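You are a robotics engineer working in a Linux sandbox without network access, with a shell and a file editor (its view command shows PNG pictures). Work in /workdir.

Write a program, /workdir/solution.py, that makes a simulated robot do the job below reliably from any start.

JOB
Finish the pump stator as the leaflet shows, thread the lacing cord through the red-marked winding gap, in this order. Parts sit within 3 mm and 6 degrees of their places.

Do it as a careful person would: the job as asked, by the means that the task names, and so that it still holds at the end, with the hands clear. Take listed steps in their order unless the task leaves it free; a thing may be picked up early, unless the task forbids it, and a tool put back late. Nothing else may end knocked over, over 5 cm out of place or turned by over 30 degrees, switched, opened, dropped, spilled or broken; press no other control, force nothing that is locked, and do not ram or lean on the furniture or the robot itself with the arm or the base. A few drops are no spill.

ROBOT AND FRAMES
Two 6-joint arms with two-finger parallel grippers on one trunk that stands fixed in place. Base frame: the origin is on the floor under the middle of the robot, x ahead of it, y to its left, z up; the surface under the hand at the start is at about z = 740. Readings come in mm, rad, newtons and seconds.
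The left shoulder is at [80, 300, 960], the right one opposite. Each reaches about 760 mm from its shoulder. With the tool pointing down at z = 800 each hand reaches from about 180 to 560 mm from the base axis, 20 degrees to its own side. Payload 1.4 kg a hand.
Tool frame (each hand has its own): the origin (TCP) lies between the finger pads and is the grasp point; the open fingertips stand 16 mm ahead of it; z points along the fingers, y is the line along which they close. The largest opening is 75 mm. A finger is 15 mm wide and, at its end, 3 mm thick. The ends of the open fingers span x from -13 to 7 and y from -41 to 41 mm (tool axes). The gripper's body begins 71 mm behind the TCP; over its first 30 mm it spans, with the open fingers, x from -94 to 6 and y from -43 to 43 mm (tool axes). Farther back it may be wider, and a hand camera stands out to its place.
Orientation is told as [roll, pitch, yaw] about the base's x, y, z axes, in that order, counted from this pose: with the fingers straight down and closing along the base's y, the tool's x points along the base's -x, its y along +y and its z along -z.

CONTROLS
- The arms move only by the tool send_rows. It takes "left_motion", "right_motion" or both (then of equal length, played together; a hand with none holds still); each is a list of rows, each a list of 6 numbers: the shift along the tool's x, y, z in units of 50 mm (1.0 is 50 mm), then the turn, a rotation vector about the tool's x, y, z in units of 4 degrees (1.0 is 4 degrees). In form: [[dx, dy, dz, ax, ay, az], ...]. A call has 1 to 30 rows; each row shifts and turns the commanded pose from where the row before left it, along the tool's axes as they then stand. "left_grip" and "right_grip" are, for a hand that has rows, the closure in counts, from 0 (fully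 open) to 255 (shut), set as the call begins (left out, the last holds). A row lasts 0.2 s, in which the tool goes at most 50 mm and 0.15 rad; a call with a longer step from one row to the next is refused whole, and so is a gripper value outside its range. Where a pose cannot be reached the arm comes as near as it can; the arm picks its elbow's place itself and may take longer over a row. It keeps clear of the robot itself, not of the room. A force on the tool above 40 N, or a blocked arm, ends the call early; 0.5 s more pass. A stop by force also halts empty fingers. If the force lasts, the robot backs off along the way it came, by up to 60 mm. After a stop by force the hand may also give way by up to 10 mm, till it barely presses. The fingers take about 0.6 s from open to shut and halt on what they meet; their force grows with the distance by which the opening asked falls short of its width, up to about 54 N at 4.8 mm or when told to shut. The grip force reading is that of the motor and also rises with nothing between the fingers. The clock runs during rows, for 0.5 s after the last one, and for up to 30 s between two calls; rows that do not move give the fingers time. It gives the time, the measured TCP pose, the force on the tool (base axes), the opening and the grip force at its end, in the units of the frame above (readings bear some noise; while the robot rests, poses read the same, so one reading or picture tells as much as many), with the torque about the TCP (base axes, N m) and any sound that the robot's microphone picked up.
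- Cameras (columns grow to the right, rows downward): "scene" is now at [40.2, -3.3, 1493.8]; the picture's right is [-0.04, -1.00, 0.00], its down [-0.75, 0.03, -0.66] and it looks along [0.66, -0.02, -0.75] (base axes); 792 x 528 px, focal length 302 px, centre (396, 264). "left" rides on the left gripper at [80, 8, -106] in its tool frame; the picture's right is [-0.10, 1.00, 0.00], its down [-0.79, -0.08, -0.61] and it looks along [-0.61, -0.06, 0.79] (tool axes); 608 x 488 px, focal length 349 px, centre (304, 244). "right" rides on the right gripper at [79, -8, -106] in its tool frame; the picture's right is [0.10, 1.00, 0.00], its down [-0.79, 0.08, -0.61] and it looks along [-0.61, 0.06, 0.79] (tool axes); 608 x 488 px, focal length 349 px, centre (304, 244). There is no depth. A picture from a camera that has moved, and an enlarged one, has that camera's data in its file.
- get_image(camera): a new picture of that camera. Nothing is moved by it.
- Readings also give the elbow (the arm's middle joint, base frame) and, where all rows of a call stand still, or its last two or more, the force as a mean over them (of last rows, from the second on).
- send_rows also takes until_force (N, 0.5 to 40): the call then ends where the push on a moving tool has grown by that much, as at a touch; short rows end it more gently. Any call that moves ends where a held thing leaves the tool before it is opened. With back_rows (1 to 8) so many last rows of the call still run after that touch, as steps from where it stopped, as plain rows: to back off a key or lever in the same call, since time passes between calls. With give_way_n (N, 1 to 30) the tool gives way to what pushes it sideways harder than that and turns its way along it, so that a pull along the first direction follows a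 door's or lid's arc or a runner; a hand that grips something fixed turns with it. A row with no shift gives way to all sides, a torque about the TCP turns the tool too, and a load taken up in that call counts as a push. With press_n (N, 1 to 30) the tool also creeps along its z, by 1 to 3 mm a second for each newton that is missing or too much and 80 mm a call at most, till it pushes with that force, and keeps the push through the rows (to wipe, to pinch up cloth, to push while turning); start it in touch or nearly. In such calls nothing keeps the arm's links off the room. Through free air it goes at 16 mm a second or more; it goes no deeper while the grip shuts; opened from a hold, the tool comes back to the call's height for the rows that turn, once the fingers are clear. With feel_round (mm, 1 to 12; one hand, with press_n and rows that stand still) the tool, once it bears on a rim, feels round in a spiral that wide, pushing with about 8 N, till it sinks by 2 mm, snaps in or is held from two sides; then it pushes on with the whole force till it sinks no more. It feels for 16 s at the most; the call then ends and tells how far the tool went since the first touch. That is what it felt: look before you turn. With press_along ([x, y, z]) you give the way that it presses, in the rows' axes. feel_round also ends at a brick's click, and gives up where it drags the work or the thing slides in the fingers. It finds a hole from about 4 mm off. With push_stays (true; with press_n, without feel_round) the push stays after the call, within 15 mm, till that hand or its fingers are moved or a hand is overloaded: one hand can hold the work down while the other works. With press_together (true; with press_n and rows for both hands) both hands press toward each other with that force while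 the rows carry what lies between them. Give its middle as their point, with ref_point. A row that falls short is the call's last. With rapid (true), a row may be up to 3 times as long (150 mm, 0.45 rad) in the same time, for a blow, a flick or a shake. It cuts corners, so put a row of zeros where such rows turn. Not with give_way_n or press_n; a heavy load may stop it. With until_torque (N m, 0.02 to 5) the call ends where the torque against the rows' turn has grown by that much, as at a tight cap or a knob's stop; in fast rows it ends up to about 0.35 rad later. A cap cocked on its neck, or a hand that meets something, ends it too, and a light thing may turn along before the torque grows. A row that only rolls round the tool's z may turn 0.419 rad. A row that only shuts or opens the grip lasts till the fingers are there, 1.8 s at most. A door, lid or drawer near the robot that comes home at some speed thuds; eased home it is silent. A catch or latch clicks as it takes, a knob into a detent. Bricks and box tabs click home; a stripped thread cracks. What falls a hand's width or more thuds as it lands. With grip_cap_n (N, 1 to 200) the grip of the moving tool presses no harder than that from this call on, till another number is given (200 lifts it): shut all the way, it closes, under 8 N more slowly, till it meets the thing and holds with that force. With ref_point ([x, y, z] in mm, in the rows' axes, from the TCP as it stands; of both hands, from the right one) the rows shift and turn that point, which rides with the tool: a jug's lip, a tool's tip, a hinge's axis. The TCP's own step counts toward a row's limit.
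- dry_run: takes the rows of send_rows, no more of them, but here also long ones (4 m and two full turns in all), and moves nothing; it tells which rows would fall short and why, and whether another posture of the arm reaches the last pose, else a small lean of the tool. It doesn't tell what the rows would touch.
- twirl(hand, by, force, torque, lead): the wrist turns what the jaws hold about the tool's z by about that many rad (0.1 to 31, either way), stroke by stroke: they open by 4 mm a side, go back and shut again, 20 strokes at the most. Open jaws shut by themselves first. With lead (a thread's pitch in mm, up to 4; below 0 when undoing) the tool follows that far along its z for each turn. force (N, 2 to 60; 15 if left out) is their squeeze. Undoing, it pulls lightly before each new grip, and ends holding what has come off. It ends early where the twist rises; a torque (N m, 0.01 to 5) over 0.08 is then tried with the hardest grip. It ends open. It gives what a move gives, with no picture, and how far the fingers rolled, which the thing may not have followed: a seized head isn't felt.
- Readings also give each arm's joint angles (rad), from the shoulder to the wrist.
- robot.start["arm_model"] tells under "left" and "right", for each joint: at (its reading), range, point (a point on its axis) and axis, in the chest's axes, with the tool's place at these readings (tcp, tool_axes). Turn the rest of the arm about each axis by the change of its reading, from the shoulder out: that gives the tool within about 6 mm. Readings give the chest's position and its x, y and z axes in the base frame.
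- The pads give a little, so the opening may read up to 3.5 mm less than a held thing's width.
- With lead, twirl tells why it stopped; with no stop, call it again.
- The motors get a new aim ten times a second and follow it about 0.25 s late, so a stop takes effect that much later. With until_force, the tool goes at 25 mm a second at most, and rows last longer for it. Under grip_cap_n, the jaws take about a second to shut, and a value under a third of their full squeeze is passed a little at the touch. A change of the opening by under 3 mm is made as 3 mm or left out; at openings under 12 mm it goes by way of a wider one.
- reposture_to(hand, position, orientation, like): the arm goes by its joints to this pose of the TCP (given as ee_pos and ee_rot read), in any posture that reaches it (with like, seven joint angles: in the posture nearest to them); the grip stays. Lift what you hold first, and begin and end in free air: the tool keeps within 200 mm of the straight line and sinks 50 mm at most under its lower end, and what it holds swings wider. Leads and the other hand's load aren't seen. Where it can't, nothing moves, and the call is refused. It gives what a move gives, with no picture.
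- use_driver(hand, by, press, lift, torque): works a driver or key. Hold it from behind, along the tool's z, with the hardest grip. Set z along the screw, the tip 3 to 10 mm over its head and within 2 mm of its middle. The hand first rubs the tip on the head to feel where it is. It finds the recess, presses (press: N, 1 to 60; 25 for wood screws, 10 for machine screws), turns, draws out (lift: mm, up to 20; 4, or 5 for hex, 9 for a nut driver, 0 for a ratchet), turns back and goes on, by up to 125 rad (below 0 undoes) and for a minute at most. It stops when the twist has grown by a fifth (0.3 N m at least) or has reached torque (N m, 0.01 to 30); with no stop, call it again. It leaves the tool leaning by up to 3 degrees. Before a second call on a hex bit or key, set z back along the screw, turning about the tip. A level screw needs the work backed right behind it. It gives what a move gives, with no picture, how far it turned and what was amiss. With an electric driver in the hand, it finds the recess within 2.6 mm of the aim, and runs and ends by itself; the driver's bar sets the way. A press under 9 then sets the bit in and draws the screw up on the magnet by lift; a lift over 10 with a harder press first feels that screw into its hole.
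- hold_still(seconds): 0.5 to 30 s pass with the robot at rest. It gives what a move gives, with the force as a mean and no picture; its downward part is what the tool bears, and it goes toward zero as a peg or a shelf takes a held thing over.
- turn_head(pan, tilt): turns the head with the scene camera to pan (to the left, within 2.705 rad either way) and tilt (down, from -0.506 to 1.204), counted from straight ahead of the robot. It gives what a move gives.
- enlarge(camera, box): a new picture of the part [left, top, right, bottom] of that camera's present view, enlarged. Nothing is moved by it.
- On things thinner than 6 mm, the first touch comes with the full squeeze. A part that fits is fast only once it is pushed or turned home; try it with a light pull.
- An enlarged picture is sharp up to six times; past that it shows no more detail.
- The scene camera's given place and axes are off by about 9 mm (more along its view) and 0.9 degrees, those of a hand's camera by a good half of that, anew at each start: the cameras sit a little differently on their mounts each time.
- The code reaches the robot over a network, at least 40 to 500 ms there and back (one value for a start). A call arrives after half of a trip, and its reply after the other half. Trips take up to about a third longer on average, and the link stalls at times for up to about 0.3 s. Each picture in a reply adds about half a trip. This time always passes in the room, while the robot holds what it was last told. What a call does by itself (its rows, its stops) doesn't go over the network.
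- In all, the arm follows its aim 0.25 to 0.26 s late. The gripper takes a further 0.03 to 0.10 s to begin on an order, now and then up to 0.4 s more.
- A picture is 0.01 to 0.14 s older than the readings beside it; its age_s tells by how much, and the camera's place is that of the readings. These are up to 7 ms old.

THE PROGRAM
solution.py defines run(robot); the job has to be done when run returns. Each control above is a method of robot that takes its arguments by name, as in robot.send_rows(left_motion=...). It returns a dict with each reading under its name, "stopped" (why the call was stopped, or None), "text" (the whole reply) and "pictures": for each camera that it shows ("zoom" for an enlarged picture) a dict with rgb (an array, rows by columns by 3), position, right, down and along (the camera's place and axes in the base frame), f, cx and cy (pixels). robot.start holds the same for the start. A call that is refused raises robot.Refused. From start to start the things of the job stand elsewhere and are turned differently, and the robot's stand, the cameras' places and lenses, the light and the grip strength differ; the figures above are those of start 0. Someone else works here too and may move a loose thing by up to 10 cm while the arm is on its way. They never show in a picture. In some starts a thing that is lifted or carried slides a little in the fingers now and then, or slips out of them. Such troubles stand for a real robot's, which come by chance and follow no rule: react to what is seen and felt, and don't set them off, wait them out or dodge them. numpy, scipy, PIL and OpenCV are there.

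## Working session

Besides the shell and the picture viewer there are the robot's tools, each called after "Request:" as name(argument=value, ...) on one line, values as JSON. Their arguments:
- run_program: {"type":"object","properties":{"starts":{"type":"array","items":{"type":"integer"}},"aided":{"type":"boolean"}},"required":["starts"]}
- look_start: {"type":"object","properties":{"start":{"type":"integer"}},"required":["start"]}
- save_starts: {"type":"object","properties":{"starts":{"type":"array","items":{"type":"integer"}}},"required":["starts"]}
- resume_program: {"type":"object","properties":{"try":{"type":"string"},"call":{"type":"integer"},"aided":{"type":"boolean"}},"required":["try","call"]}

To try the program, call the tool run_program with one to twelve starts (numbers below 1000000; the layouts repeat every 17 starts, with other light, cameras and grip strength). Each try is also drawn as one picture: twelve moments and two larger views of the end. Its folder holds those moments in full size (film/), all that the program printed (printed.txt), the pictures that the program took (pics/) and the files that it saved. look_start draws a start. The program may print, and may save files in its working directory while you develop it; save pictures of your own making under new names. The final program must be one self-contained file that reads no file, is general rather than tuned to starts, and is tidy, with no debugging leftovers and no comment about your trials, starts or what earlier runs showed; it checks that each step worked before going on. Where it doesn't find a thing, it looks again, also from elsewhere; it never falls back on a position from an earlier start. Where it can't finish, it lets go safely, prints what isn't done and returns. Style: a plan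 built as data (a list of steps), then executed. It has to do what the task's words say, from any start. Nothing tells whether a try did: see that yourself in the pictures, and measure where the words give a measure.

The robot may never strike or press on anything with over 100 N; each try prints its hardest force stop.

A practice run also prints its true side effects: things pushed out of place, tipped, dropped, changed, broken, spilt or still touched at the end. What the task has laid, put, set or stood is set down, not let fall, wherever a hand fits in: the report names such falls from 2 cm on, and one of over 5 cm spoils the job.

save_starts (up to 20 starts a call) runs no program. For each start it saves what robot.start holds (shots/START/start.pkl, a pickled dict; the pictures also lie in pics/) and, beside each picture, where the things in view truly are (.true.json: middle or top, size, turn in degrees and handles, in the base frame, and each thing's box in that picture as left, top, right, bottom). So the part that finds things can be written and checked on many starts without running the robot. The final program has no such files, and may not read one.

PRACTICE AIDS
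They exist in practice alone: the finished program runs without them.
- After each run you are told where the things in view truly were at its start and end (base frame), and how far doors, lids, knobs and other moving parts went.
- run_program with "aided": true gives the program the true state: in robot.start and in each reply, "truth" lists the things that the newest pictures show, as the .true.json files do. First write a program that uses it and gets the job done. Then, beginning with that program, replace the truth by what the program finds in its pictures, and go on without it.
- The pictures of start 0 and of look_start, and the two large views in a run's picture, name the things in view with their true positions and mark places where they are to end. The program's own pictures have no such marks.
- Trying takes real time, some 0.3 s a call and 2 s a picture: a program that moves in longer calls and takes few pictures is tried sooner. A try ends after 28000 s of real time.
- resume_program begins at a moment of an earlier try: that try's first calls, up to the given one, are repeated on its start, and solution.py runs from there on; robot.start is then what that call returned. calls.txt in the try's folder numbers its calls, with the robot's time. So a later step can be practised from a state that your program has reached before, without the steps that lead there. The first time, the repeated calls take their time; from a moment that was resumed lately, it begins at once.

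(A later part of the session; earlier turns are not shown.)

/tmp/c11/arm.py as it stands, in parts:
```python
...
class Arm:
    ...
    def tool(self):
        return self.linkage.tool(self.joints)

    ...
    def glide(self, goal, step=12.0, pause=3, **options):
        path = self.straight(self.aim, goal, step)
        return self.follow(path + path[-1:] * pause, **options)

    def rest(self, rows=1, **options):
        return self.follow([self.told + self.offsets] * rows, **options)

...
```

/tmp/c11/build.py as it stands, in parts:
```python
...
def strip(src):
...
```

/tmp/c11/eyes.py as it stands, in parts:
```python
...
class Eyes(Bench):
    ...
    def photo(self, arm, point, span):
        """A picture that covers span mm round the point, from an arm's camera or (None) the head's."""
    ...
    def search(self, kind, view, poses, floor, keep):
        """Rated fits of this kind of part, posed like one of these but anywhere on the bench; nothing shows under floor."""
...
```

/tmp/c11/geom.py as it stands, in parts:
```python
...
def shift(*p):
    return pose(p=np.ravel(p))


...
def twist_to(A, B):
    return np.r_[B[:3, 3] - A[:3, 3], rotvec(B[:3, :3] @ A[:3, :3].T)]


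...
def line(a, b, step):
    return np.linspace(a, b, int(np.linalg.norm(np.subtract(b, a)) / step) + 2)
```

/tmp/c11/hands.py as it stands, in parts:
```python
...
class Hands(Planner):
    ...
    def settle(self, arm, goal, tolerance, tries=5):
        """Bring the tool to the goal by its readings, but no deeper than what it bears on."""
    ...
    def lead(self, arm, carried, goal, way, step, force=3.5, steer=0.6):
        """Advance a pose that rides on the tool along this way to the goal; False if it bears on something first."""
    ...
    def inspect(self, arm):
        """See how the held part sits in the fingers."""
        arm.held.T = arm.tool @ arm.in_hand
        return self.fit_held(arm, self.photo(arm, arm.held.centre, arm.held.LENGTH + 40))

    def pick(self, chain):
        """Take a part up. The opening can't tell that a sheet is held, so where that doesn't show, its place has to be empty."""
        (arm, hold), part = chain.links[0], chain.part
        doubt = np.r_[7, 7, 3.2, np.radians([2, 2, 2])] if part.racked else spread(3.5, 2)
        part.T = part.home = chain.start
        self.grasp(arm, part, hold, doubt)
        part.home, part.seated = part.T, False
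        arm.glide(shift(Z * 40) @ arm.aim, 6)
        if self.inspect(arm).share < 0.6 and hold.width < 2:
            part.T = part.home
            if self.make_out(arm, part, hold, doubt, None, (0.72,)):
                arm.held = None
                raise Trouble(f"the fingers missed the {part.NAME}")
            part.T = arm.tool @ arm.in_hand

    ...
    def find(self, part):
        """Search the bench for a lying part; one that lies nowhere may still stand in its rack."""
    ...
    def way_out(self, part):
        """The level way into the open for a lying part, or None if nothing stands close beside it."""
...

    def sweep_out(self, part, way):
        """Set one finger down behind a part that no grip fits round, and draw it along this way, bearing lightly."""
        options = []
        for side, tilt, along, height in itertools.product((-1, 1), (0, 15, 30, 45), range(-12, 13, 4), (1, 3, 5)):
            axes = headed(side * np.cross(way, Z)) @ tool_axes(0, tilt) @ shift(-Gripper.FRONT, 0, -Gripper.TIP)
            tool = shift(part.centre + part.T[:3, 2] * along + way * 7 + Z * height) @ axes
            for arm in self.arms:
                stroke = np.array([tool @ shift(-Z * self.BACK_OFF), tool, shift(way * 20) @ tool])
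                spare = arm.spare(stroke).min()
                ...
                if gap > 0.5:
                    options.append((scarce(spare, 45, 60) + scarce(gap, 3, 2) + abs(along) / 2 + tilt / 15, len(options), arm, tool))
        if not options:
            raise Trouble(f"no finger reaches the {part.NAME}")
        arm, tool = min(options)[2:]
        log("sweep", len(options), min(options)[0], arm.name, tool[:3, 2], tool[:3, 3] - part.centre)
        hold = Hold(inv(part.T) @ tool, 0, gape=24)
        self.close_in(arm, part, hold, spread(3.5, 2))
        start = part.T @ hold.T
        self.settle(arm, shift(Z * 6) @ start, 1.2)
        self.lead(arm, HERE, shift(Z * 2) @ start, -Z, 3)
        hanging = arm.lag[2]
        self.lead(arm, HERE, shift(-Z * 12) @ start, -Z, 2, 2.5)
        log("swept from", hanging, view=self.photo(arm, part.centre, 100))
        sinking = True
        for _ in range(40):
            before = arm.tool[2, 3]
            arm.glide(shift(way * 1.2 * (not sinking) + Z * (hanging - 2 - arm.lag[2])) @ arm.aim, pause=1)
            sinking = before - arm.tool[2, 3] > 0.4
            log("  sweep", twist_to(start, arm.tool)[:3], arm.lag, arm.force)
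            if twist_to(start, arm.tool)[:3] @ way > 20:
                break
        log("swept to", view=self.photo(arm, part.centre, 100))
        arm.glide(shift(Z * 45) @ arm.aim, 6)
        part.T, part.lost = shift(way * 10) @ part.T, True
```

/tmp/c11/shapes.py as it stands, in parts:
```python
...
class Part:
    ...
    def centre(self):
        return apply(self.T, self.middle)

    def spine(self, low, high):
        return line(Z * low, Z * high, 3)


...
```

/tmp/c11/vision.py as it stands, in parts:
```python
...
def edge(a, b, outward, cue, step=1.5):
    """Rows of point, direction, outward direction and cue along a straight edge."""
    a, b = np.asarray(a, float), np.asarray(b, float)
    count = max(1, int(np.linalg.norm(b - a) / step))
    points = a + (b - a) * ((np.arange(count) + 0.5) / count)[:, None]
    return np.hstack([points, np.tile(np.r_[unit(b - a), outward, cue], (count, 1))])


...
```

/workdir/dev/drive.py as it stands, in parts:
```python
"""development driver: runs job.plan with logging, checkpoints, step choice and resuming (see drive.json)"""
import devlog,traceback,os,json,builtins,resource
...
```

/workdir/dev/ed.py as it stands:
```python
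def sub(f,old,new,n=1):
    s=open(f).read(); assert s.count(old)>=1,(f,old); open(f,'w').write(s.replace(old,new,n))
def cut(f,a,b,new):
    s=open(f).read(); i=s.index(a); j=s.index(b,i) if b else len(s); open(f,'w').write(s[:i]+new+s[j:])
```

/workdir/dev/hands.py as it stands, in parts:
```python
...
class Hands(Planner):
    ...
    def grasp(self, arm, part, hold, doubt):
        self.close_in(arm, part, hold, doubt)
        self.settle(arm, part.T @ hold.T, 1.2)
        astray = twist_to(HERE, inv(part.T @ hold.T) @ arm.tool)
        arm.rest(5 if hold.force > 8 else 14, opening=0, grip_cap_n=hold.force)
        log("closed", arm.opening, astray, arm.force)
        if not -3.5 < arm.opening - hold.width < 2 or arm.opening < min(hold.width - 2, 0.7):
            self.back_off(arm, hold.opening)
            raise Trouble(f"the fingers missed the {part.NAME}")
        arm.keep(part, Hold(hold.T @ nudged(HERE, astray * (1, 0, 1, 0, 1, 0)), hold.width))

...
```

View /tmp/mo.png

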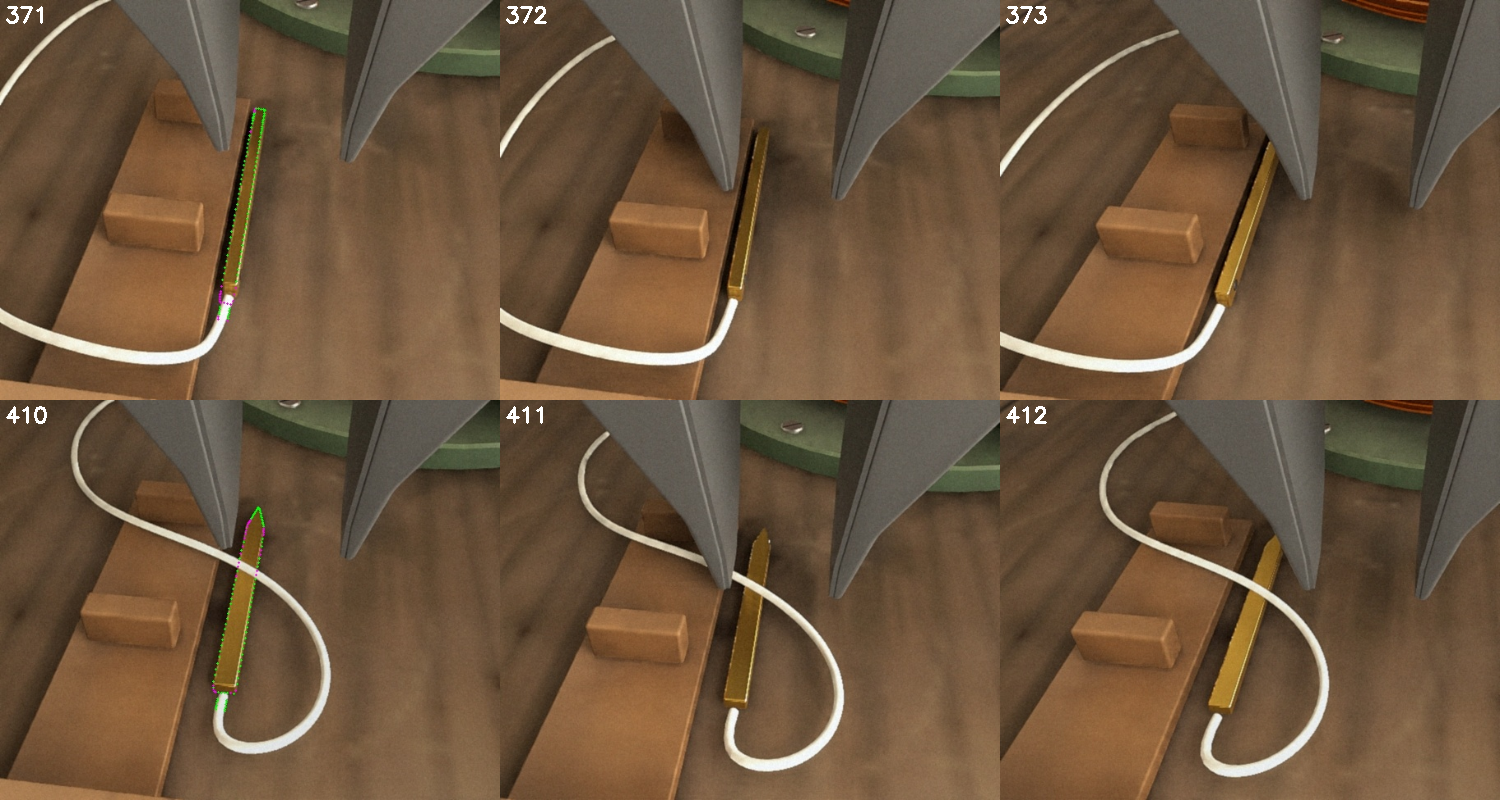

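```bash
cd /workdir/dev; sed -n '/^class Gripper/,$p' body.py; sed -n '/^class Bodkin/,/^class /p' shapes.py; grep CHECKPOINT ../runs/032_start169/log.txt | awk '{print $5,$6,$7}' | tr '\n' ';' | tail -c 400; cat bench.py
```

```text
class Gripper:
    """The hand's shape in its tool frame."""

    FRONT, TIP, ROOT = 7.0, 16.0, -71.0
    BACK = ((-71, -47, -35, -19, -1, 16), (-88, -88, -64, -42, -24, -4.2))
    THICK = ((-71, -45, -40, -10.2, 16), (22, 22, 20.4, 7.9, 3.3))
    BODY = ((-44, 0, -79), (50, 43, 8))
    SHUT_TIP = level_ring((5.6, 3.3), 16) + X * 1.4
    MOTOR = ((-43.5, 0, -110), (-43.5, 0, -175), 31)

    def __init__(self, side):
        self.side = side
        self.camera = np.array([90, 8 * side, -120.0])
        self.stick = (self.camera * (0, 1, 1) - X * 15, self.camera, 6)
        self.stored = {}

    def balls(self, opening):
        """Rows of centre and radius that cover its surface."""
        opening = round(opening)
        if opening not in self.stored:
            skin = []
            for z in np.r_[np.arange(self.TIP, -14, -2.0), np.arange(-14, self.ROOT, -3.0)]:
                back, thick = np.interp(z, *self.BACK), np.interp(z, *self.THICK)
                rim = [line((self.FRONT, 0, z), (self.FRONT, thick, z), 3),
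                       line((self.FRONT, thick, z), (back, thick, z), 3 if z > -14 else 9),
                       line((back, thick, z), (back, 0, z), 4)]
                skin += [(np.vstack(rim) + Y * opening / 2) * (1, side, 1) for side in (-1, 1)]
            middle, half = np.array(self.BODY)
            corners = [middle + half * (x, y, 1) for x, y in ((1, 1), (1, -1), (-1, -1), (-1, 1), (1, 1))]
            skin += [line(a, b, 4) - Z * drop for a, b in zip(corners, corners[1:]) for drop in (0, 8, 16)]
            skin = np.vstack(skin)
            rods = [(line(a, b, radius / 2), radius) for a, b, radius in (self.MOTOR, self.stick)]
            rods.append((self.camera[None], 16))
            self.stored[opening] = np.vstack([np.c_[skin, np.zeros(len(skin))]]
                                             + [np.c_[spots, np.full(len(spots), r)] for spots, r in rods])
        return self.stored[opening]

    def distance(self, points, opening):
        x, y, z = points.T
        beside = np.abs(y) - opening / 2
        finger = np.max([x - self.FRONT, (np.interp(z, *self.BACK) - x) * 0.65, -beside,
                         (beside - np.interp(z, *self.THICK)) * 0.92, z - self.TIP, self.ROOT - z], 0)
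        return np.min([finger, box_distance(points, *self.BODY), rod_distance(points, *self.MOTOR),
                       rod_distance(points, *self.stick), np.linalg.norm(points - self.camera, axis=1) - 16], 0)


class Fingers:
    """The fingers' outline as their own camera sees it."""

    OUTER = ((7, 3.3, 16), (7, 7.86, -10.15), (7, 20.36, -40))
    INNER = ((7, 0, 16), (-4.15, 0, 16), (-24, 1.26, -1), (-42, 2.89, -19))

    def __init__(self, opening):
        rows = []
        for side in (-1, 1):
            for chain, outward in ((self.OUTER, Y * side), (self.INNER, Z - X / 2)):
                corners = (np.array(chain) + Y * opening / 2) * (1, side, 1)
                rows += [edge(a + unit(b - a), b - unit(b - a), outward, EITHER, 1.2)
                         for a, b in zip(corners, corners[1:])]
        self.rows = np.vstack(rows)

    def edges(self, eye):
        return self.rows
class Bodkin(Part):
    """Its point leads; the cord leaves its other end and reaches CORD mm from the knot on the stator."""

    NAME, CUE, HALF, LENGTH, CORD = "lacing bodkin", YELLOW, (1.5, 2.5), 58.0, 270.0
    SHOWN, ROLLS, EYE = (0, 15), (0, 90), 54.0
    LOOKALIKES = [flip @ turn(Z, roll) for flip in (HERE, shift(Z * LENGTH) @ turn(X, 180)) for roll in range(0, 360, 90)]
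    CORNERS = np.vstack([level_ring((1.35, 0.15), 0.4), level_ring((1.35, 2.3), 8), level_ring((1.35, 2.3), 57.9)])

    @classmethod
    def symmetries(cls):
        return [turn(Z, angle) for angle in cls.TURNS]

    def twins(self):
        return [self.T]

    @property
    def tail(self):
        return apply(self.T, Z * self.LENGTH)

    @property
    def width(self):
        """Its width as it lies, flat or on edge."""
        return 2 * self.HALF[int(abs(self.T[2, 0]) > 0.7)]

    def edges(self, eye):
        rows = [contour(self.CORNERS, eye, self.CUE, (1.5, 0.6)), flanks(eye, np.zeros(3), 0.95, 60, 63, WHITE, 0.5)]
        sight = unit(eye - self.middle)
        if (np.abs(sight[:2]) * self.HALF[::-1] > 0.55).all():
            crease = np.r_[np.sign(sight[:2]) * (1.35, 2.3), 0]
            rows.append(edge(crease + Z * 9, crease + Z * 56, crease, EITHER))
        if unit(eye - Z * self.EYE)[0] > 0.3:
            rows.append(moved(shift(self.HALF[0], 0, self.EYE) @ turn(Y, 90), arc(1.1, 0, (1, 0), (-0.8, -0.2, 0.6, 0), 0.35)))
        return np.vstack(rows)

    def favour(self, view, T):
        """The white cord tells its tail from its point."""
        fan = np.array([[(x * k, y * k, 32 + k) for k in range(6)] for x in (-0.5, 0, 0.5) for y in (-0.5, 0, 0.5)])
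        tail, point = (sample(view.shades, view.project(apply(T, self.middle + fan * way))[0])[..., 2].mean(1).max() for way in (1, -1))
        return 0.3 * np.tanh(2 * (tail - point))


class Rests:
ease ;466 placed ;487 step 14;503 approach ;519 mouth ;533 release ;537 placed ;539 step 15;553 approach ;567 mouth ;582 release ;586 placed ;588 step 16;604 approach ;629 mouth ;644 release ;648 placed ;650 step 17;657 step 18;844 trouble ;1039 trouble ;1232 trouble ;1321 approach ;1336 mouth ;1348 release ;1352 placed ;1362 step 19;1390 pushed ;1412 step 20;1417 drawn ;1417 step 21;1439 step 22;from arm import *

# ---------------------------------------------------------------- the bench: what stands where, and ways round it


class Bench:
    """Everything is told in the stator's frame. The room behind and to the left of the corner LEAFLET is kept clear."""

    LEAFLET = (125.0, -300.0)
    PARKED = np.radians([35, 5, 88, 87, 0, 0])
    DETOURS = ((50, 0), (25, 50), (110, 20), (70, 110), (190, 50), (0, 70), (150, 160))

    def __init__(self, robot):
        self.robot = robot
        self.arms = [Arm(robot, "left"), Arm(robot, "right")]
        self.arms[0].partner, self.arms[1].partner = self.arms[::-1]
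        self.calibration = Calibration(self.arms)
        self.stator = Stator()
        self.parts, self.racks = [], {}
        self.chance = np.random.default_rng(0)

    def parked(self, arm):
        return self.PARKED * (arm.gripper.side, 1, 1, 1, 1, 1)

    @property
    def boxes(self):
        """The middles and half sizes of the boxes that make up the racks."""
        return [box for rack in self.racks.values() for box in rack]

    @property
    def holder(self):
        return next((arm for arm in self.arms if arm.held), None)

    def standing(self, without=()):
        away = [*without, *(arm.held for arm in self.arms)]
        return [part for part in self.parts if part not in away and not part.lost]

    def gap(self, balls, without=()):
        """From these balls to the nearest thing on the bench, as far as that is under 30 mm."""
        points, radii = balls[:, :3], balls[:, 3]
        from_leaflet = np.maximum(self.LEAFLET[0] - points[:, 0], self.LEAFLET[1] - points[:, 1])
        gap = min(30, (np.minimum(points[:, 2] - BENCH, from_leaflet) - radii).min())
        things = [(self.stator.distance, HERE, np.zeros(3), (97, 97, 95))] if self.stator not in without else []
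        things += [(part.distance, part.T, part.middle, part.half + 2) for part in self.standing(without)]
        things += [(None, HERE, *box) for box in self.boxes]
        for measure, T, middle, half in things:
            near = (np.abs(points - apply(T, middle)) - np.abs(T[:3, :3]) @ half).max(1) < gap + radii
            if near.any():
                local = apply(inv(T), points[near])
                gap = min(gap, ((measure(local) if measure else box_distance(local, middle, half)) - radii[near]).min())
        return gap

    def clearance(self, arm, joints, opening=None, without=(), carrying=True):
        """The least gap between this arm, in this posture, and the things on the bench."""
        opening = arm.opening if opening is None else opening
        T, balls = arm.balls(joints, opening, carrying)
        gap = self.gap(balls, without)
        if arm.held and carrying:
            gap = min(gap, arm.held.CORD - np.linalg.norm(apply(T @ arm.in_hand, Z * arm.held.LENGTH) - Stator.KNOT))
        spots = np.vstack([self.stator.spots] + [apply(part.T, part.spots) for part in self.standing(without)
                                                 if np.linalg.norm(part.centre - T[:3, 3]) < 200])
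        return min(gap, arm.gripper.distance(apply(inv(T), spots), opening).min() - 1.5)

    def elbow_room(self, arm, joints, others=None, openings=None):
        """The least gap between the two arms."""
        other = arm.partner
        sides = list(zip((arm, other), (joints, other.joints if others is None else others),
                         openings or (arm.opening, other.opening)))
        gaps = []
        for first, second in (sides, sides[::-1]):
            balls = first[0].balls(*first[1:], carrying=openings is None)[1]
            gaps.append((second[0].distance(balls[:, :3], *second[1:]) - balls[:, 3]).min())
        return min(gaps)

    def route(self, arm, goal):
        """A short clear way by the joints from where the arm is told to be to the goal, or None."""
        start = arm.told + arm.offsets
        gap = min(14, 0.7 * min(self.clearance(arm, start), self.clearance(arm, goal)) - 0.5)
        room = min(25, 0.7 * min(self.elbow_room(arm, start), self.elbow_room(arm, goal)) - 0.5)
        tools = [shift(Z * lift) @ arm.linkage.tool(end) @ shift(-Z * back) for end in (start, goal) for lift, back in self.DETOURS]
        tools = np.array(tools + [nudged(T, self.chance.normal(0, spread(35, 20))) for T in tools * 8])
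        stops = np.vstack([start, goal, self.parked(arm), arm.joints_for(tools)[arm.spare(tools) > 2]])
        lengths = np.abs((stops[:, None] - stops) * (3, 3, 2, 1, 1, 0.5)).max(-1) + 0.3

        def free(joints):
            return self.clearance(arm, joints) > gap and self.elbow_room(arm, joints) > room

        queue, done = [(lengths[0, 1], 0, [0])], set()
        for _ in range(1500):
            while queue and queue[0][2][-1] in done:
                heapq.heappop(queue)
            if not queue:
                break
            _, length, way = heapq.heappop(queue)
            if way[1:] and not free(stops[way[-1]]):
                done.add(way[-1])
            elif not way[1:] or all(map(free, self.chance.permutation(arm.swing(*stops[way[-2:]], 12)))):
                if way[-1] == 1:
                    log("route", way, _, gap, room)
                    return [joints for a, b in zip(stops[way], stops[way[1:]]) for joints in arm.swing(a, b) + [b]][:-1]
                done.add(way[-1])
                for k, step in enumerate(lengths[way[-1]]):
                    heapq.heappush(queue, (length + step + (k != 1) * 1.5 * lengths[k, 1], length + step, way + [k]))
        return None

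    def park(self, arm):
        self.travel(arm, self.parked(arm))

    def withdraw(self, arm):
        """Take a hand away from whatever it is near, by the roomiest straight way."""
        if self.clearance(arm, arm.joints) > 15 and self.elbow_room(arm, arm.joints) > 25:
            return
        back, outward = -arm.tool[:3, 2], unit(arm.tool[:3, 3] * (1, 1, 0))

        def room(way):
            tools = np.array([shift(way * distance) @ arm.tool for distance in range(5, 56, 10)])
            gaps = [min(self.clearance(arm, joints), self.elbow_room(arm, joints), 8) for joints in arm.joints_for(tools)]
            return sum(gaps) + min(arm.spare(tools).min(), 0)

        way = max((Z, back, unit(Z + back), outward, unit(Z - outward)), key=room)
        arm.glide(shift(way * 55) @ arm.tool, 6)

    def travel(self, arm, goal, opening=None, insist=True):
        """Take the arm to these joint angles, sending the other arm aside if it is in the way."""
        other = arm.partner
        if opening is None and np.abs(arm.told + arm.offsets - goal).max() < 0.01:
            return
        movable = insist and not other.held and np.abs(other.joints - self.parked(other)).max() > 0.1
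        path = None if movable and self.elbow_room(arm, goal) < 70 else self.route(arm, goal)
        if path is None and movable:
            self.travel(other, self.parked(other), insist=False)
            path = self.route(arm, goal)
        if path is None:
            raise Unreachable(f"no clear way for the {arm.name} arm")
        arm.untrim()
        if not arm.follow(path + [goal] * 4, opening):
            raise Trouble(f"the {arm.name} arm was stopped: {arm.stopped}")
```

```bash
cd /workdir/dev; ./py - <<'E'
from ed import *
cut('hands.py',"        start = part.T @ hold.T\n        self.settle(arm, shift(Z * 6) @ start, 1.2)","        log(\"swept to\"",'''        start = part.T @ hold.T
        self.settle(arm, shift(Z * 6) @ start, 1.2)
        self.lead(arm, HERE, shift(Z * 2) @ start, -Z, 3)
        hanging = arm.lag[2]
        self.lead(arm, HERE, shift(-Z * 12) @ start, -Z, 2, 2.5, 0)
        self.find_crack(arm, way, hanging)
        log("swept from", hanging, view=self.photo(arm, part.centre, 100))
        for _ in range(25):
            arm.glide(shift(way * 2 + Z * (hanging - 1.5 - arm.lag[2])) @ arm.aim, pause=1)
            log("  sweep", twist_to(start, arm.tool)[:3], arm.lag, arm.force)
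            if twist_to(start, arm.tool)[:3] @ way > 20:
                break
''')
sub('hands.py',"    def sweep_out(self, part, way):",'''    def find_crack(self, arm, way, hanging):
        """Tap a fingertip on along this way till it sinks deeper than where it bears now; hanging is the free arm's lag."""
        level = arm.tool[2, 3]
        touching = shift(Z * (hanging - arm.lag[2])) @ arm.aim
        for step in np.arange(0.5, 7, 0.5):
            arm.glide(shift(way * step + Z * 5) @ touching, pause=0)
            arm.glide(shift(way * step - Z * 7) @ touching, 3, 1)
            log("  tap", step, twist_to(touching, arm.tool)[:2], arm.tool[2, 3] - level, arm.force)
            if arm.tool[2, 3] < level - 1.5:
                return

    def sweep_out(self, part, way):''')
sub('hands.py',"""        arm.rest(5 if hold.force > 8 else 14, opening=0, grip_cap_n=hold.force)
        log("closed", arm.opening, astray, arm.force)
        if not -3.5 < arm.opening - hold.width < 2 or""","""        shut = any(arm.rest(5 if hold.force > 8 else 14, opening=0, grip_cap_n=hold.force) for _ in range(2))
        log("closed", arm.opening, astray, arm.force)
        if not shut or not -3.5 < arm.opening - hold.width < 2 or""")
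sub('hands.py','''"""Take a part up. The opening can't tell that a sheet is held, so where that doesn't show, its place has to be empty."""''','''"""Take a part up; where it doesn't show in the fingers, its place has to be empty."""''')
sub('hands.py',"if self.inspect(arm).share < 0.6 and hold.width < 2:","if self.inspect(arm).share < (0.6 if hold.width < 2 else 0.3):")
import json
json.dump({"all":{"limit":1500,"skip":list(range(5,17)),"stop":18,"after":"p=job.parts[-1]\nfor k in range(3):\n  w=job.way_out(p)\n  if w is None or p.centre[0]>-42: break\n  job.sweep_out(p,w); job.find(p)"}},open('drive.json','w'))
E
sed -n '/def find_crack/,$p' hands.py | tail -28; cd /workdir/runs; cat 032_*/log.txt | grep -A3 " closed " | grep " held " | awk '{print $6, $7}' | sort -k1,1 -k2,2n | awk '{a[$1]=a[$1]" "$2} END{for(k in a) print k, substr(a[k],1,70)}'; for d in 032_*; do [ $d != 032_start169 ] && rm -rf $d/ov $d/cp $d/pics; done; du -sh .
```

```text
            tool = shift(part.centre + part.T[:3, 2] * along + way * 7 + Z * height) @ axes
            for arm in self.arms:
                stroke = np.array([tool @ shift(-Z * self.BACK_OFF), tool, shift(way * 20) @ tool])
                spare = arm.spare(stroke).min()
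                gap = min(self.room_at(arm, T, 24, part) for T in stroke) if spare > 6 else 0
                if gap > 0.5:
                    options.append((scarce(spare, 45, 60) + scarce(gap, 3, 2) + abs(along) / 2 + tilt / 15, len(options), arm, tool))
        if not options:
            raise Trouble(f"no finger reaches the {part.NAME}")
        arm, tool = min(options)[2:]
        log("sweep", len(options), min(options)[0], arm.name, tool[:3, 2], tool[:3, 3] - part.centre)
        hold = Hold(inv(part.T) @ tool, 0, gape=24)
        self.close_in(arm, part, hold, spread(3.5, 2))
        start = part.T @ hold.T
        self.settle(arm, shift(Z * 6) @ start, 1.2)
        self.lead(arm, HERE, shift(Z * 2) @ start, -Z, 3)
        hanging = arm.lag[2]
        self.lead(arm, HERE, shift(-Z * 12) @ start, -Z, 2, 2.5, 0)
        self.find_crack(arm, way, hanging)
        log("swept from", hanging, view=self.photo(arm, part.centre, 100))
        for _ in range(25):
            arm.glide(shift(way * 2 + Z * (hanging - 1.5 - arm.lag[2])) @ arm.aim, pause=1)
            log("  sweep", twist_to(start, arm.tool)[:3], arm.lag, arm.force)
            if twist_to(start, arm.tool)[:3] @ way > 20:
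                break
        log("swept to", view=self.photo(arm, part.centre, 100))
        arm.glide(shift(Z * 45) @ arm.aim, 6)
        part.T, part.lost = shift(way * 10) @ part.T, True
wedge  0.73 0.83 0.92 0.93 0.94 0.96 0.97 0.97 0.97 0.98 0.98 0.98 0.99 0.99
separator  0.11 0.27 0.30 0.30 0.32 0.33 0.33 0.48 0.67 0.67 0.71 0.71 0.75 0.75
bodkin  0.43 0.47 0.50 0.53 0.53 0.57 0.61 0.61 0.62 0.66 0.71 0.78 0.87
sleeve  0.11 0.69 0.71 0.71 0.72 0.72 0.73 0.77 0.77 0.79 0.80 0.81 0.82 0.84
851M	.
```

Request:
run_program(starts=[169,186,203,220], aided=true)

```text
start 169: the program ran to its end; ended at 231 s after 93 calls; force stops 0; side effects: none; picture: runs/033_start169/film.png
truly, at the start (base frame, mm): slot wedge middle [446.0, 465.0, 779.0], turned -90.0 degrees; slot wedge middle [446.0, 429.0, 779.0], turned -90.0 degrees; slot wedge middle [446.0, 393.0, 779.0], turned -90.0 degrees; slot wedge middle [446.0, 357.0, 779.0], turned -90.0 degrees; slot wedge middle [446.0, 321.0, 779.0], turned -90.0 degrees; slot wedge middle [446.0, 285.0, 779.0], turned -90.0 degrees; phase separator middle [425.0, -100.0, 766.0], turned -90.0 degrees; phase separator middle [425.0, -148.0, 766.0], turned -90.0 degrees; phase separator middle [425.0, -196.0, 766.0], turned -90.0 degrees; red lead sleeve middle [425.0, -282.0, 782.0], turned -90.0 degrees; yellow lead sleeve middle [425.0, -319.0, 782.0], turned -90.0 degrees; blue lead sleeve middle [425.0, -245.0, 782.0], turned -90.0 degrees; lacing cord middle [406.0, 47.0, 772.0]; red-marked winding gap top [454.0, 104.0, 843.0], turned -45.0 degrees; lacing bodkin middle [443.0, -6.0, 742.0], turned -90.0 degrees; yellow patch lead middle [400.0, 649.0, 743.0]
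truly, at the end (base frame, mm): slot wedge middle [446.0, 465.0, 779.0], turned -90.0 degrees; slot wedge middle [446.0, 429.0, 779.0], turned -90.0 degrees; slot wedge middle [446.0, 393.0, 779.0], turned -90.0 degrees; slot wedge middle [446.0, 357.0, 779.0], turned -90.0 degrees; slot wedge middle [446.0, 321.0, 779.0], turned -90.0 degrees; slot wedge middle [446.0, 285.0, 779.0], turned -90.0 degrees; phase separator middle [425.0, -100.0, 766.0], turned -90.0 degrees; phase separator middle [425.0, -148.0, 766.0], turned -90.0 degrees; phase separator middle [425.0, -196.0, 766.0], turned -90.0 degrees; red lead sleeve middle [425.0, -282.0, 782.0], turned -90.0 degrees; yellow lead sleeve middle [425.0, -319.0, 782.0], turned -90.0 degrees; blue lead sleeve middle [425.0, -245.0, 782.0], turned -90.0 degrees; lacing cord middle [407.0, 47.0, 772.0]; lacing bodkin middle [460.0, -7.0, 742.0], turned -101.0 degrees; pump stator leaflet middle [758.0, 133.0, 873.0], turned -85.0 degrees

start 186: the program ran to its end; ended at 491 s after 225 calls; force stops 0; side effects: none; picture: runs/033_start186/film.png
truly, at the start (base frame, mm): slot wedge middle [446.0, 465.0, 779.0], turned -90.0 degrees; slot wedge middle [446.0, 429.0, 779.0], turned -90.0 degrees; slot wedge middle [446.0, 393.0, 779.0], turned -90.0 degrees; slot wedge middle [446.0, 357.0, 779.0], turned -90.0 degrees; slot wedge middle [446.0, 321.0, 779.0], turned -90.0 degrees; slot wedge middle [446.0, 285.0, 779.0], turned -90.0 degrees; phase separator middle [425.0, -100.0, 766.0], turned -90.0 degrees; phase separator middle [425.0, -148.0, 766.0], turned -90.0 degrees; phase separator middle [425.0, -196.0, 766.0], turned -90.0 degrees; red lead sleeve middle [425.0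, -282.0, 782.0], turned -90.0 degrees; yellow lead sleeve middle [425.0, -319.0, 782.0], turned -90.0 degrees; blue lead sleeve middle [425.0, -245.0, 782.0], turned -90.0 degrees; lacing cord middle [406.0, 47.0, 772.0]; red-marked winding gap top [454.0, 104.0, 843.0], turned -45.0 degrees; lacing bodkin middle [443.0, -6.0, 742.0], turned -90.0 degrees; blue patch lead middle [500.0, 649.0, 743.0]
truly, at the end (base frame, mm): slot wedge middle [446.0, 465.0, 779.0], turned -90.0 degrees; slot wedge middle [446.0, 429.0, 779.0], turned -90.0 degrees; slot wedge middle [446.0, 393.0, 779.0], turned -90.0 degrees; slot wedge middle [446.0, 357.0, 779.0], turned -90.0 degrees; slot wedge middle [446.0, 321.0, 779.0], turned -90.0 degrees; slot wedge middle [446.0, 285.0, 779.0], turned -90.0 degrees; phase separator middle [425.0, -100.0, 766.0], turned -90.0 degrees; phase separator middle [425.0, -148.0, 766.0], turned -90.0 degrees; phase separator middle [425.0, -196.0, 766.0], turned -90.0 degrees; blue lead sleeve middle [425.0, -245.0, 782.0], turned -90.0 degrees; lacing cord middle [411.0, 47.0, 774.0]; red-marked winding gap top [454.0, 104.0, 843.0], turned -45.0 degrees; lacing bodkin middle [453.0, -6.0, 741.0], turned -96.0 degrees; yellow patch lead middle [400.0, 649.0, 743.0]; pump stator leaflet middle [758.0, 133.0, 873.0], turned -85.0 degrees; blue patch lead middle [500.0, 649.0, 743.0]

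start 203: the program ran to its end; ended at 353 s after 146 calls; force stops 0; side effects: none; picture: runs/033_start203/film.png
truly, at the start (base frame, mm): slot wedge middle [446.0, 465.0, 779.0], turned -90.0 degrees; slot wedge middle [446.0, 429.0, 779.0], turned -90.0 degrees; slot wedge middle [446.0, 393.0, 779.0], turned -90.0 degrees; slot wedge middle [446.0, 357.0, 779.0], turned -90.0 degrees; slot wedge middle [446.0, 321.0, 779.0], turned -90.0 degrees; slot wedge middle [446.0, 285.0, 779.0], turned -90.0 degrees; phase separator middle [425.0, -100.0, 766.0], turned -90.0 degrees; phase separator middle [425.0, -148.0, 766.0], turned -90.0 degrees; phase separator middle [425.0, -196.0, 766.0], turned -90.0 degrees; red lead sleeve middle [425.0, -282.0, 782.0], turned -90.0 degrees; yellow lead sleeve middle [425.0, -319.0, 782.0], turned -90.0 degrees; blue lead sleeve middle [425.0, -245.0, 782.0], turned -90.0 degrees; lacing cord middle [406.0, 47.0, 772.0]; red-marked winding gap top [454.0, 104.0, 843.0], turned -45.0 degrees; lacing bodkin middle [443.0, -6.0, 742.0], turned -90.0 degrees; pump stator leaflet middle [758.0, 133.0, 873.0], turned -85.0 degrees
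truly, at the end (base frame, mm): slot wedge middle [446.0, 465.0, 779.0], turned -90.0 degrees; slot wedge middle [446.0, 429.0, 779.0], turned -90.0 degrees; slot wedge middle [446.0, 393.0, 779.0], turned -90.0 degrees; slot wedge middle [446.0, 357.0, 779.0], turned -90.0 degrees; slot wedge middle [446.0, 321.0, 779.0], turned -90.0 degrees; slot wedge middle [446.0, 285.0, 779.0], turned -90.0 degrees; red lead sleeve middle [425.0, -282.0, 782.0], turned -90.0 degrees; yellow lead sleeve middle [425.0, -319.0, 782.0], turned -90.0 degrees; blue lead sleeve middle [425.0, -245.0, 782.0], turned -90.0 degrees; lacing cord middle [407.0, 47.0, 772.0]; red-marked winding gap top [454.0, 104.0, 843.0], turned -45.0 degrees; pump stator leaflet middle [758.0, 133.0, 873.0], turned -85.0 degrees

start 220: the program ran to its end; ended at 224 s after 97 calls; force stops 0; side effects: none; picture: runs/033_start220/film.png
truly, at the start (base frame, mm): slot wedge middle [446.0, 465.0, 779.0], turned -90.0 degrees; slot wedge middle [446.0, 429.0, 779.0], turned -90.0 degrees; slot wedge middle [446.0, 393.0, 779.0], turned -90.0 degrees; slot wedge middle [446.0, 357.0, 779.0], turned -90.0 degrees; slot wedge middle [446.0, 321.0, 779.0], turned -90.0 degrees; slot wedge middle [446.0, 285.0, 779.0], turned -90.0 degrees; phase separator middle [425.0, -100.0, 766.0], turned -90.0 degrees; phase separator middle [425.0, -148.0, 766.0], turned -90.0 degrees; phase separator middle [425.0, -196.0, 766.0], turned -90.0 degrees; red lead sleeve middle [425.0, -282.0, 782.0], turned -90.0 degrees; yellow lead sleeve middle [425.0, -319.0, 782.0], turned -90.0 degrees; blue lead sleeve middle [425.0, -245.0, 782.0], turned -90.0 degrees; lacing cord middle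 [406.0, 47.0, 772.0]; red-marked winding gap top [454.0, 104.0, 843.0], turned -45.0 degrees; lacing bodkin middle [443.0, -6.0, 742.0], turned -90.0 degrees; pump stator leaflet middle [758.0, 133.0, 873.0], turned -85.0 degrees
truly, at the end (base frame, mm): slot wedge middle [446.0, 465.0, 779.0], turned -90.0 degrees; slot wedge middle [446.0, 429.0, 779.0], turned -90.0 degrees; slot wedge middle [446.0, 393.0, 779.0], turned -90.0 degrees; slot wedge middle [446.0, 357.0, 779.0], turned -90.0 degrees; slot wedge middle [446.0, 321.0, 779.0], turned -90.0 degrees; slot wedge middle [446.0, 285.0, 779.0], turned -90.0 degrees; phase separator middle [425.0, -100.0, 766.0], turned -90.0 degrees; phase separator middle [425.0, -148.0, 766.0], turned -90.0 degrees; lacing cord middle [409.0, 47.0, 772.0]; red-marked winding gap top [454.0, 104.0, 843.0], turned -45.0 degrees; lacing bodkin middle [461.0, -6.0, 742.0], turned -96.0 degrees; yellow patch lead middle [400.0, 649.0, 743.0]; pump stator leaflet middle [758.0, 133.0, 873.0], turned -85.0 degrees; blue patch lead middle [500.0, 649.0, 743.0]; yellow plug middle [374.0, 760.0, 746.0], turned 0.0 degrees
```

```bash
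cd /workdir/runs; cat > /workdir/dev/taps.py <<'E'
import sys,re,glob
for f in sorted(glob.glob(f'/workdir/runs/{sys.argv[1]}_*/log.txt')):
    print('==',f.split('/')[-2]); tap=[]; sw=[]
    for l in open(f):
        n=re.findall(r'-?\d+\.\d*',l)
        if '  tap' in l: tap.append(f'{float(n[1]):.1f}:{float(n[3]):.1f}')
        elif '  sweep' in l: sw.append(f'{float(n[0]):.0f}:{float(n[2]):.1f}')
        elif 'TRUTH' in l:
            if tap: print(' tap',*tap); print('  sw',*sw)
            print(l.split('TRUTH')[1].strip()); tap=[]; sw=[]
E
python3 /workdir/dev/taps.py 033
```

```text
== 033_start169
lacing bodkin [ -52. -151.  -93.] t90 y-90
 tap 2.0:-0.2 2.8:-0.1 2.6:0.0 1.3:0.2 1.9:-0.5 3.8:-0.1 4.3:-0.3 5.3:-0.1 5.9:-0.1 6.0:-0.1 7.4:-3.6
  sw 7:-6.2 7:-6.4 7:-6.1 9:-5.8 10:-5.7 12:-5.8 16:-5.9 17:-6.2 22:-5.4
lacing bodkin [ -35. -152.  -93.] t90 y-101
lacing bodkin [ -35. -152.  -93.] t90 y-101
== 033_start186
lacing bodkin [ -52. -151.  -93.] t90 y-90
 tap 0.1:0.2 1.6:0.1 1.8:0.1 1.2:0.2 1.6:0.2 1.7:0.3 2.7:0.2 3.7:0.1 4.6:0.2 3.7:0.0 5.5:0.1 5.4:0.2 5.6:0.8
  sw 5:0.1 8:1.4 10:1.6 11:1.1 14:1.1 16:1.2 18:1.4 20:1.0
lacing bodkin [ -52. -151.  -93.] t90 y-90
 tap -0.4:-0.2 0.1:-0.2 -0.3:-0.4 0.0:-0.2 1.5:-0.3 2.2:-0.1 0.6:-0.1 1.9:-0.2 2.4:-0.3 1.6:-0.2 4.4:-0.3 4.9:-0.1 3.9:-0.4
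  sw 6:-0.8 7:-1.1 10:-1.2 13:-1.4 15:-1.6 17:-1.8 20:-1.7 21:-2.2
lacing bodkin [ -48. -151.  -94.] t180 y-91
 tap 0.9:-0.2 1.6:-0.1 1.2:-0.2 1.6:0.1 2.0:-0.0 2.2:0.0 2.8:-0.0 3.8:-0.0 3.3:0.2 5.3:-0.2 3.6:-0.1 4.0:0.2 5.0:-0.1
  sw 8:-2.1 9:-1.7 12:-0.9 15:0.1 16:0.9 18:1.0 21:0.6
lacing bodkin [ -42. -151.  -94.] t180 y-96
lacing bodkin [ -42. -151.  -94.] t180 y-96
== 033_start203
lacing bodkin [ -52. -151.  -93.] t90 y-90
 tap 0.5:-0.1 1.5:-0.2 2.1:0.1 1.9:-0.2 2.8:-0.1 1.9:-0.2 3.7:-0.0 4.7:0.1 5.2:-0.2 5.2:0.1 5.3:-0.3 5.3:0.1 5.9:0.1
  sw 5:-0.6 7:-0.5 9:0.2 12:0.4 15:0.6 16:1.4 17:1.8 20:1.7
lacing bodkin [ -52. -151.  -93.] t90 y-90
 tap -2.5:-0.4 -1.9:-0.5 -1.2:-0.4 -0.7:-0.6 0.6:-0.4 1.0:-0.2 1.5:-0.3 1.8:-0.3 3.0:-4.1
  sw 6:-6.0 6:-5.8 7:-5.7 7:-5.7 9:-5.5 10:-5.4 14:-5.3 19:-5.8 19:-5.8 20:-5.7
lacing bodkin [ -36. -151.  -93.] t90 y-100
lacing bodkin [ -36. -151.  -93.] t90 y-100
== 033_start220
lacing bodkin [ -52. -151.  -93.] t90 y-90
 tap 0.5:-0.3 1.6:-0.2 1.9:-0.2 2.5:-0.2 1.2:-0.4 1.7:-0.2 1.7:-0.4 1.4:-0.3 2.2:-0.1 3.1:-0.1 3.4:-0.1 4.1:-0.5 4.3:-0.2
  sw 5:-2.3 7:-2.7 8:-5.1 10:-6.2 10:-6.3 11:-5.9 12:-6.0 13:-6.0 15:-5.5 17:-5.7 19:-5.7 22:-5.9
lacing bodkin [ -34. -151.  -93.] t90 y-96
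lacing bodkin [ -34. -151.  -93.] t90 y-96
```

```bash
cd /workdir/runs; grep -h "swept from" 033_start186/log.txt 033_start203/log.txt 033_start220/log.txt; ../dev/py - <<'E'
import cv2,numpy as np,re
ims=[]
for s in (186,203,220):
    for l in open(f'/workdir/runs/033_start{s}/log.txt'):
        if 'swept from' in l:
            k=int(re.search(r'ov(\d+)',l)[1]); im=cv2.imread(f'/workdir/runs/033_start{s}/ov/{k:03d}.jpg')
            im=cv2.resize(im[140:340,180:430],(500,400),interpolation=cv2.INTER_CUBIC); cv2.putText(im,f'{s} {k}',(5,22),0,.7,(255,255,255),2); ims.append(im)
cv2.imwrite('/tmp/mo.png',np.vstack([np.hstack(ims[:3]),np.hstack(ims[3:6])]))
E
grep "  tap" 033_start186/log.txt | head -13 | cut -c1-100
```

```text
  201 c81 t198 swept from -2.98 [ov19]
  302 c141 t317 swept from -6.18 [ov29]
  393 c206 t439 swept from -7.56 [ov40]
  203 c78 t204 swept from -0.38 [ov19]
  293 c127 t306 swept from -3.23 [ov28]
  190 c76 t181 swept from -3.83 [ov19]
  178 c56 t162   tap 0.50 [ 0.1  -0.74] 0.18 [-2.1 -2.3  3.6] 
  180 c58 t165   tap 1.00 [1.59 0.21] 0.11 [-1.5 -1.   2.8] 
  182 c60 t168   tap 1.50 [ 1.79 -0.1 ] 0.11 [-0.5 -2.4  2.6] 
  184 c62 t171   tap 2.00 [ 1.19 -0.31] 0.21 [-1.4 -2.5  2.7] 
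  185 c64 t174   tap 2.50 [1.59 0.31] 0.19 [-2.7 -1.2  2.9] 
  187 c66 t177   tap 3.00 [ 1.7 -0.5] 0.28 [-1.7 -1.7  4.1] 
  189 c68 t180   tap 3.50 [2.69 0.23] 0.19 [-2.4 -1.9  4.2] 
  191 c70 t183   tap 4.00 [3.69 1.17] 0.10 [-1.6 -0.4  2.6] 
  193 c72 t186   tap 4.50 [4.58 0.87] 0.19 [ 0.4 -0.3  3.4] 
  194 c74 t189   tap 5.00 [3.68 0.54] 0.04 [-1.3 -1.   1.9] 
  196 c76 t192   tap 5.50 [5.49 0.68] 0.11 [-1.6 -1.2  2.9] 
  198 c78 t195   tap 6.00 [5.38 0.99] 0.18 [-0.8 -1.1  3. ] 
  200 c80 t198   tap 6.50 [5.58 1.5 ] 0.78 [-2.1 -0.9  2.3] 
```

View /tmp/mo.png

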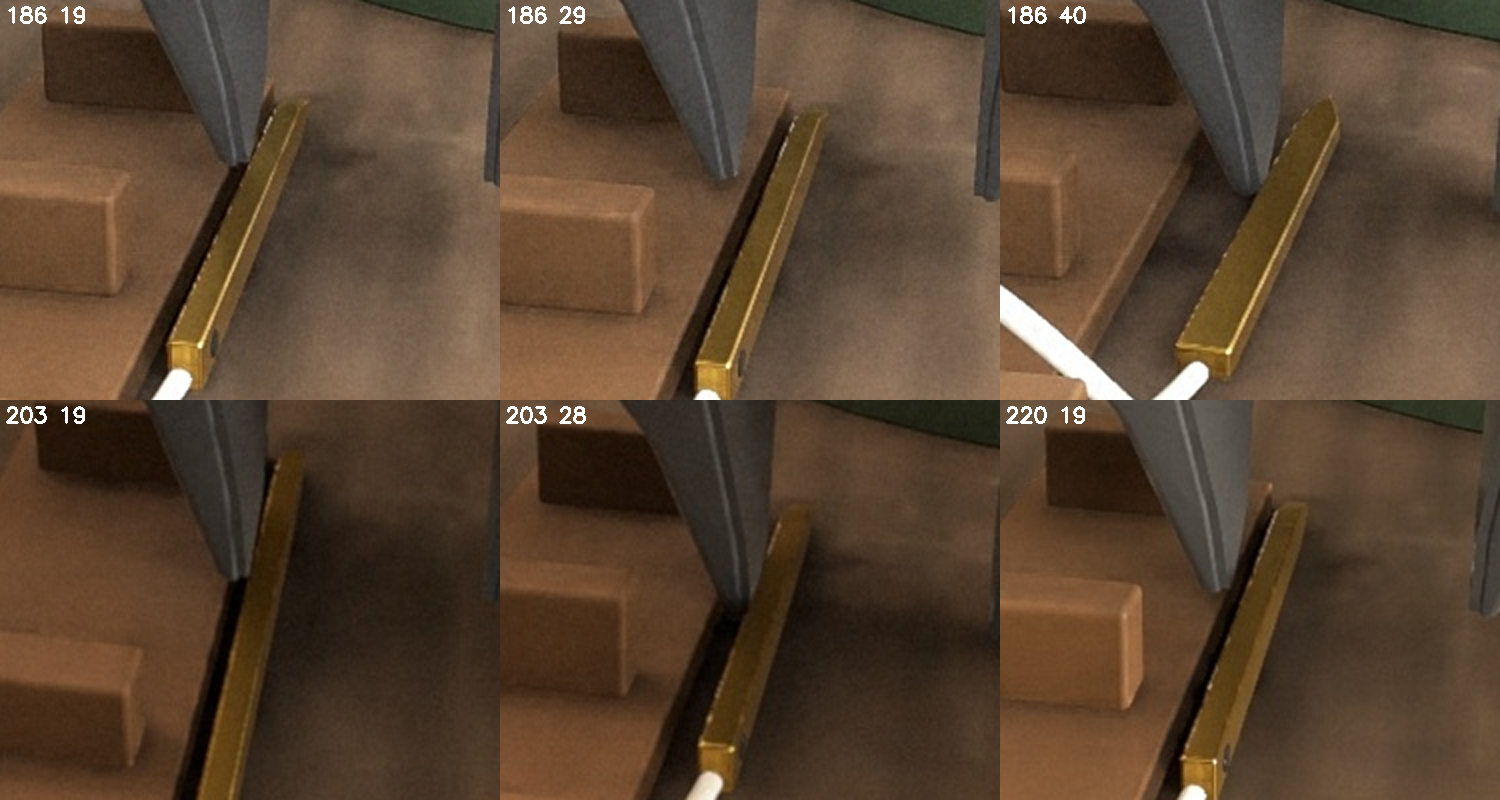

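```bash
cd /workdir/dev; ./py - <<'E'
from ed import *
s=open('hands.py').read()
a=s.index("    def find_crack("); b=s.index("    def sweep_out(")
s=s[:a]+'''    def feel_for_crack(self, arm, over, way):
        """Tap along this way, to and fro about the tool pose over a crack, till a fingertip sinks into it; False if it doesn't."""
        pressing, levels = shift(-Z * 3) @ arm.aim, []
        for ahead in (-5, -4, -2, -1, -0.5, 0, 0.5, 1, 1.5, 2, 1, 0, -1, -2, -3):
            pressing = shift(twist_to(arm.tool, shift(way * ahead) @ over)[:3] * (0.7, 0.7, 0)) @ pressing
            arm.glide(shift(Z * 13) @ pressing, pause=0)
            arm.glide(pressing, 3, 1)
            levels.append(arm.tool[2, 3])
            log("  tap", float(ahead), twist_to(over, arm.tool)[:3], arm.force)
            if levels[-1] < min(levels[:2]) - 2:
                return True
        return False

'''+s[b:]
a=s.index("        self.lead(arm, HERE, shift(Z * 2) @ start, -Z, 3)"); b=s.index('        log("swept to"')
s=s[:a]+'''        self.lead(arm, HERE, shift(-Z * 12) @ start, -Z, 2.5)
        if not self.feel_for_crack(arm, shift(way * (4 - part.width / 2)) @ start, way):
            arm.glide(shift(-Z * 3) @ arm.aim)
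        log("swept from", view=self.photo(arm, part.centre, 100))
        self.lead(arm, HERE, shift(way * 20) @ arm.tool, way, 2.5, 9)
'''+s[b:]
open('hands.py','w').write(s)
sub('shapes.py','''    @property
    def width(self):
        """Its width as it lies, flat or on edge."""
        return 2 * self.HALF[int(abs(self.T[2, 0]) > 0.7)]

''','')
sub('shapes.py','''    def spine(self, low, high):
        return line(Z * low, Z * high, 3)
''','''    @property
    def width(self):
        """Its width as it lies, flat or on edge."""
        return 2 * self.HALF[int(abs(self.T[2, 0]) > 0.7)]

    def spine(self, low, high):
        return line(Z * low, Z * high, 3)
''')
E
grep -n "\.width" *.py | grep -v "hold\.\|one\.\|other\.\|^old\|^e[0-9]" | cut -c1-120; rm -rf ../runs/033*/{ov,cp,pics}
```

```text
grips.py:15:        self.T, self.width, self.cost, self.gape, self.force = T, width, cost, gape, force
grips.py:19:        return self.width + self.gape
hands.py:320:        if not self.feel_for_crack(arm, shift(way * (4 - part.width / 2)) @ start, way):
off.py:26:        print(f'{seat.name:34} y={part.T[1,3]:.0f}',[(a.name[0],H.index(h)) for a,h in links],gaps,f'cost {cos
```

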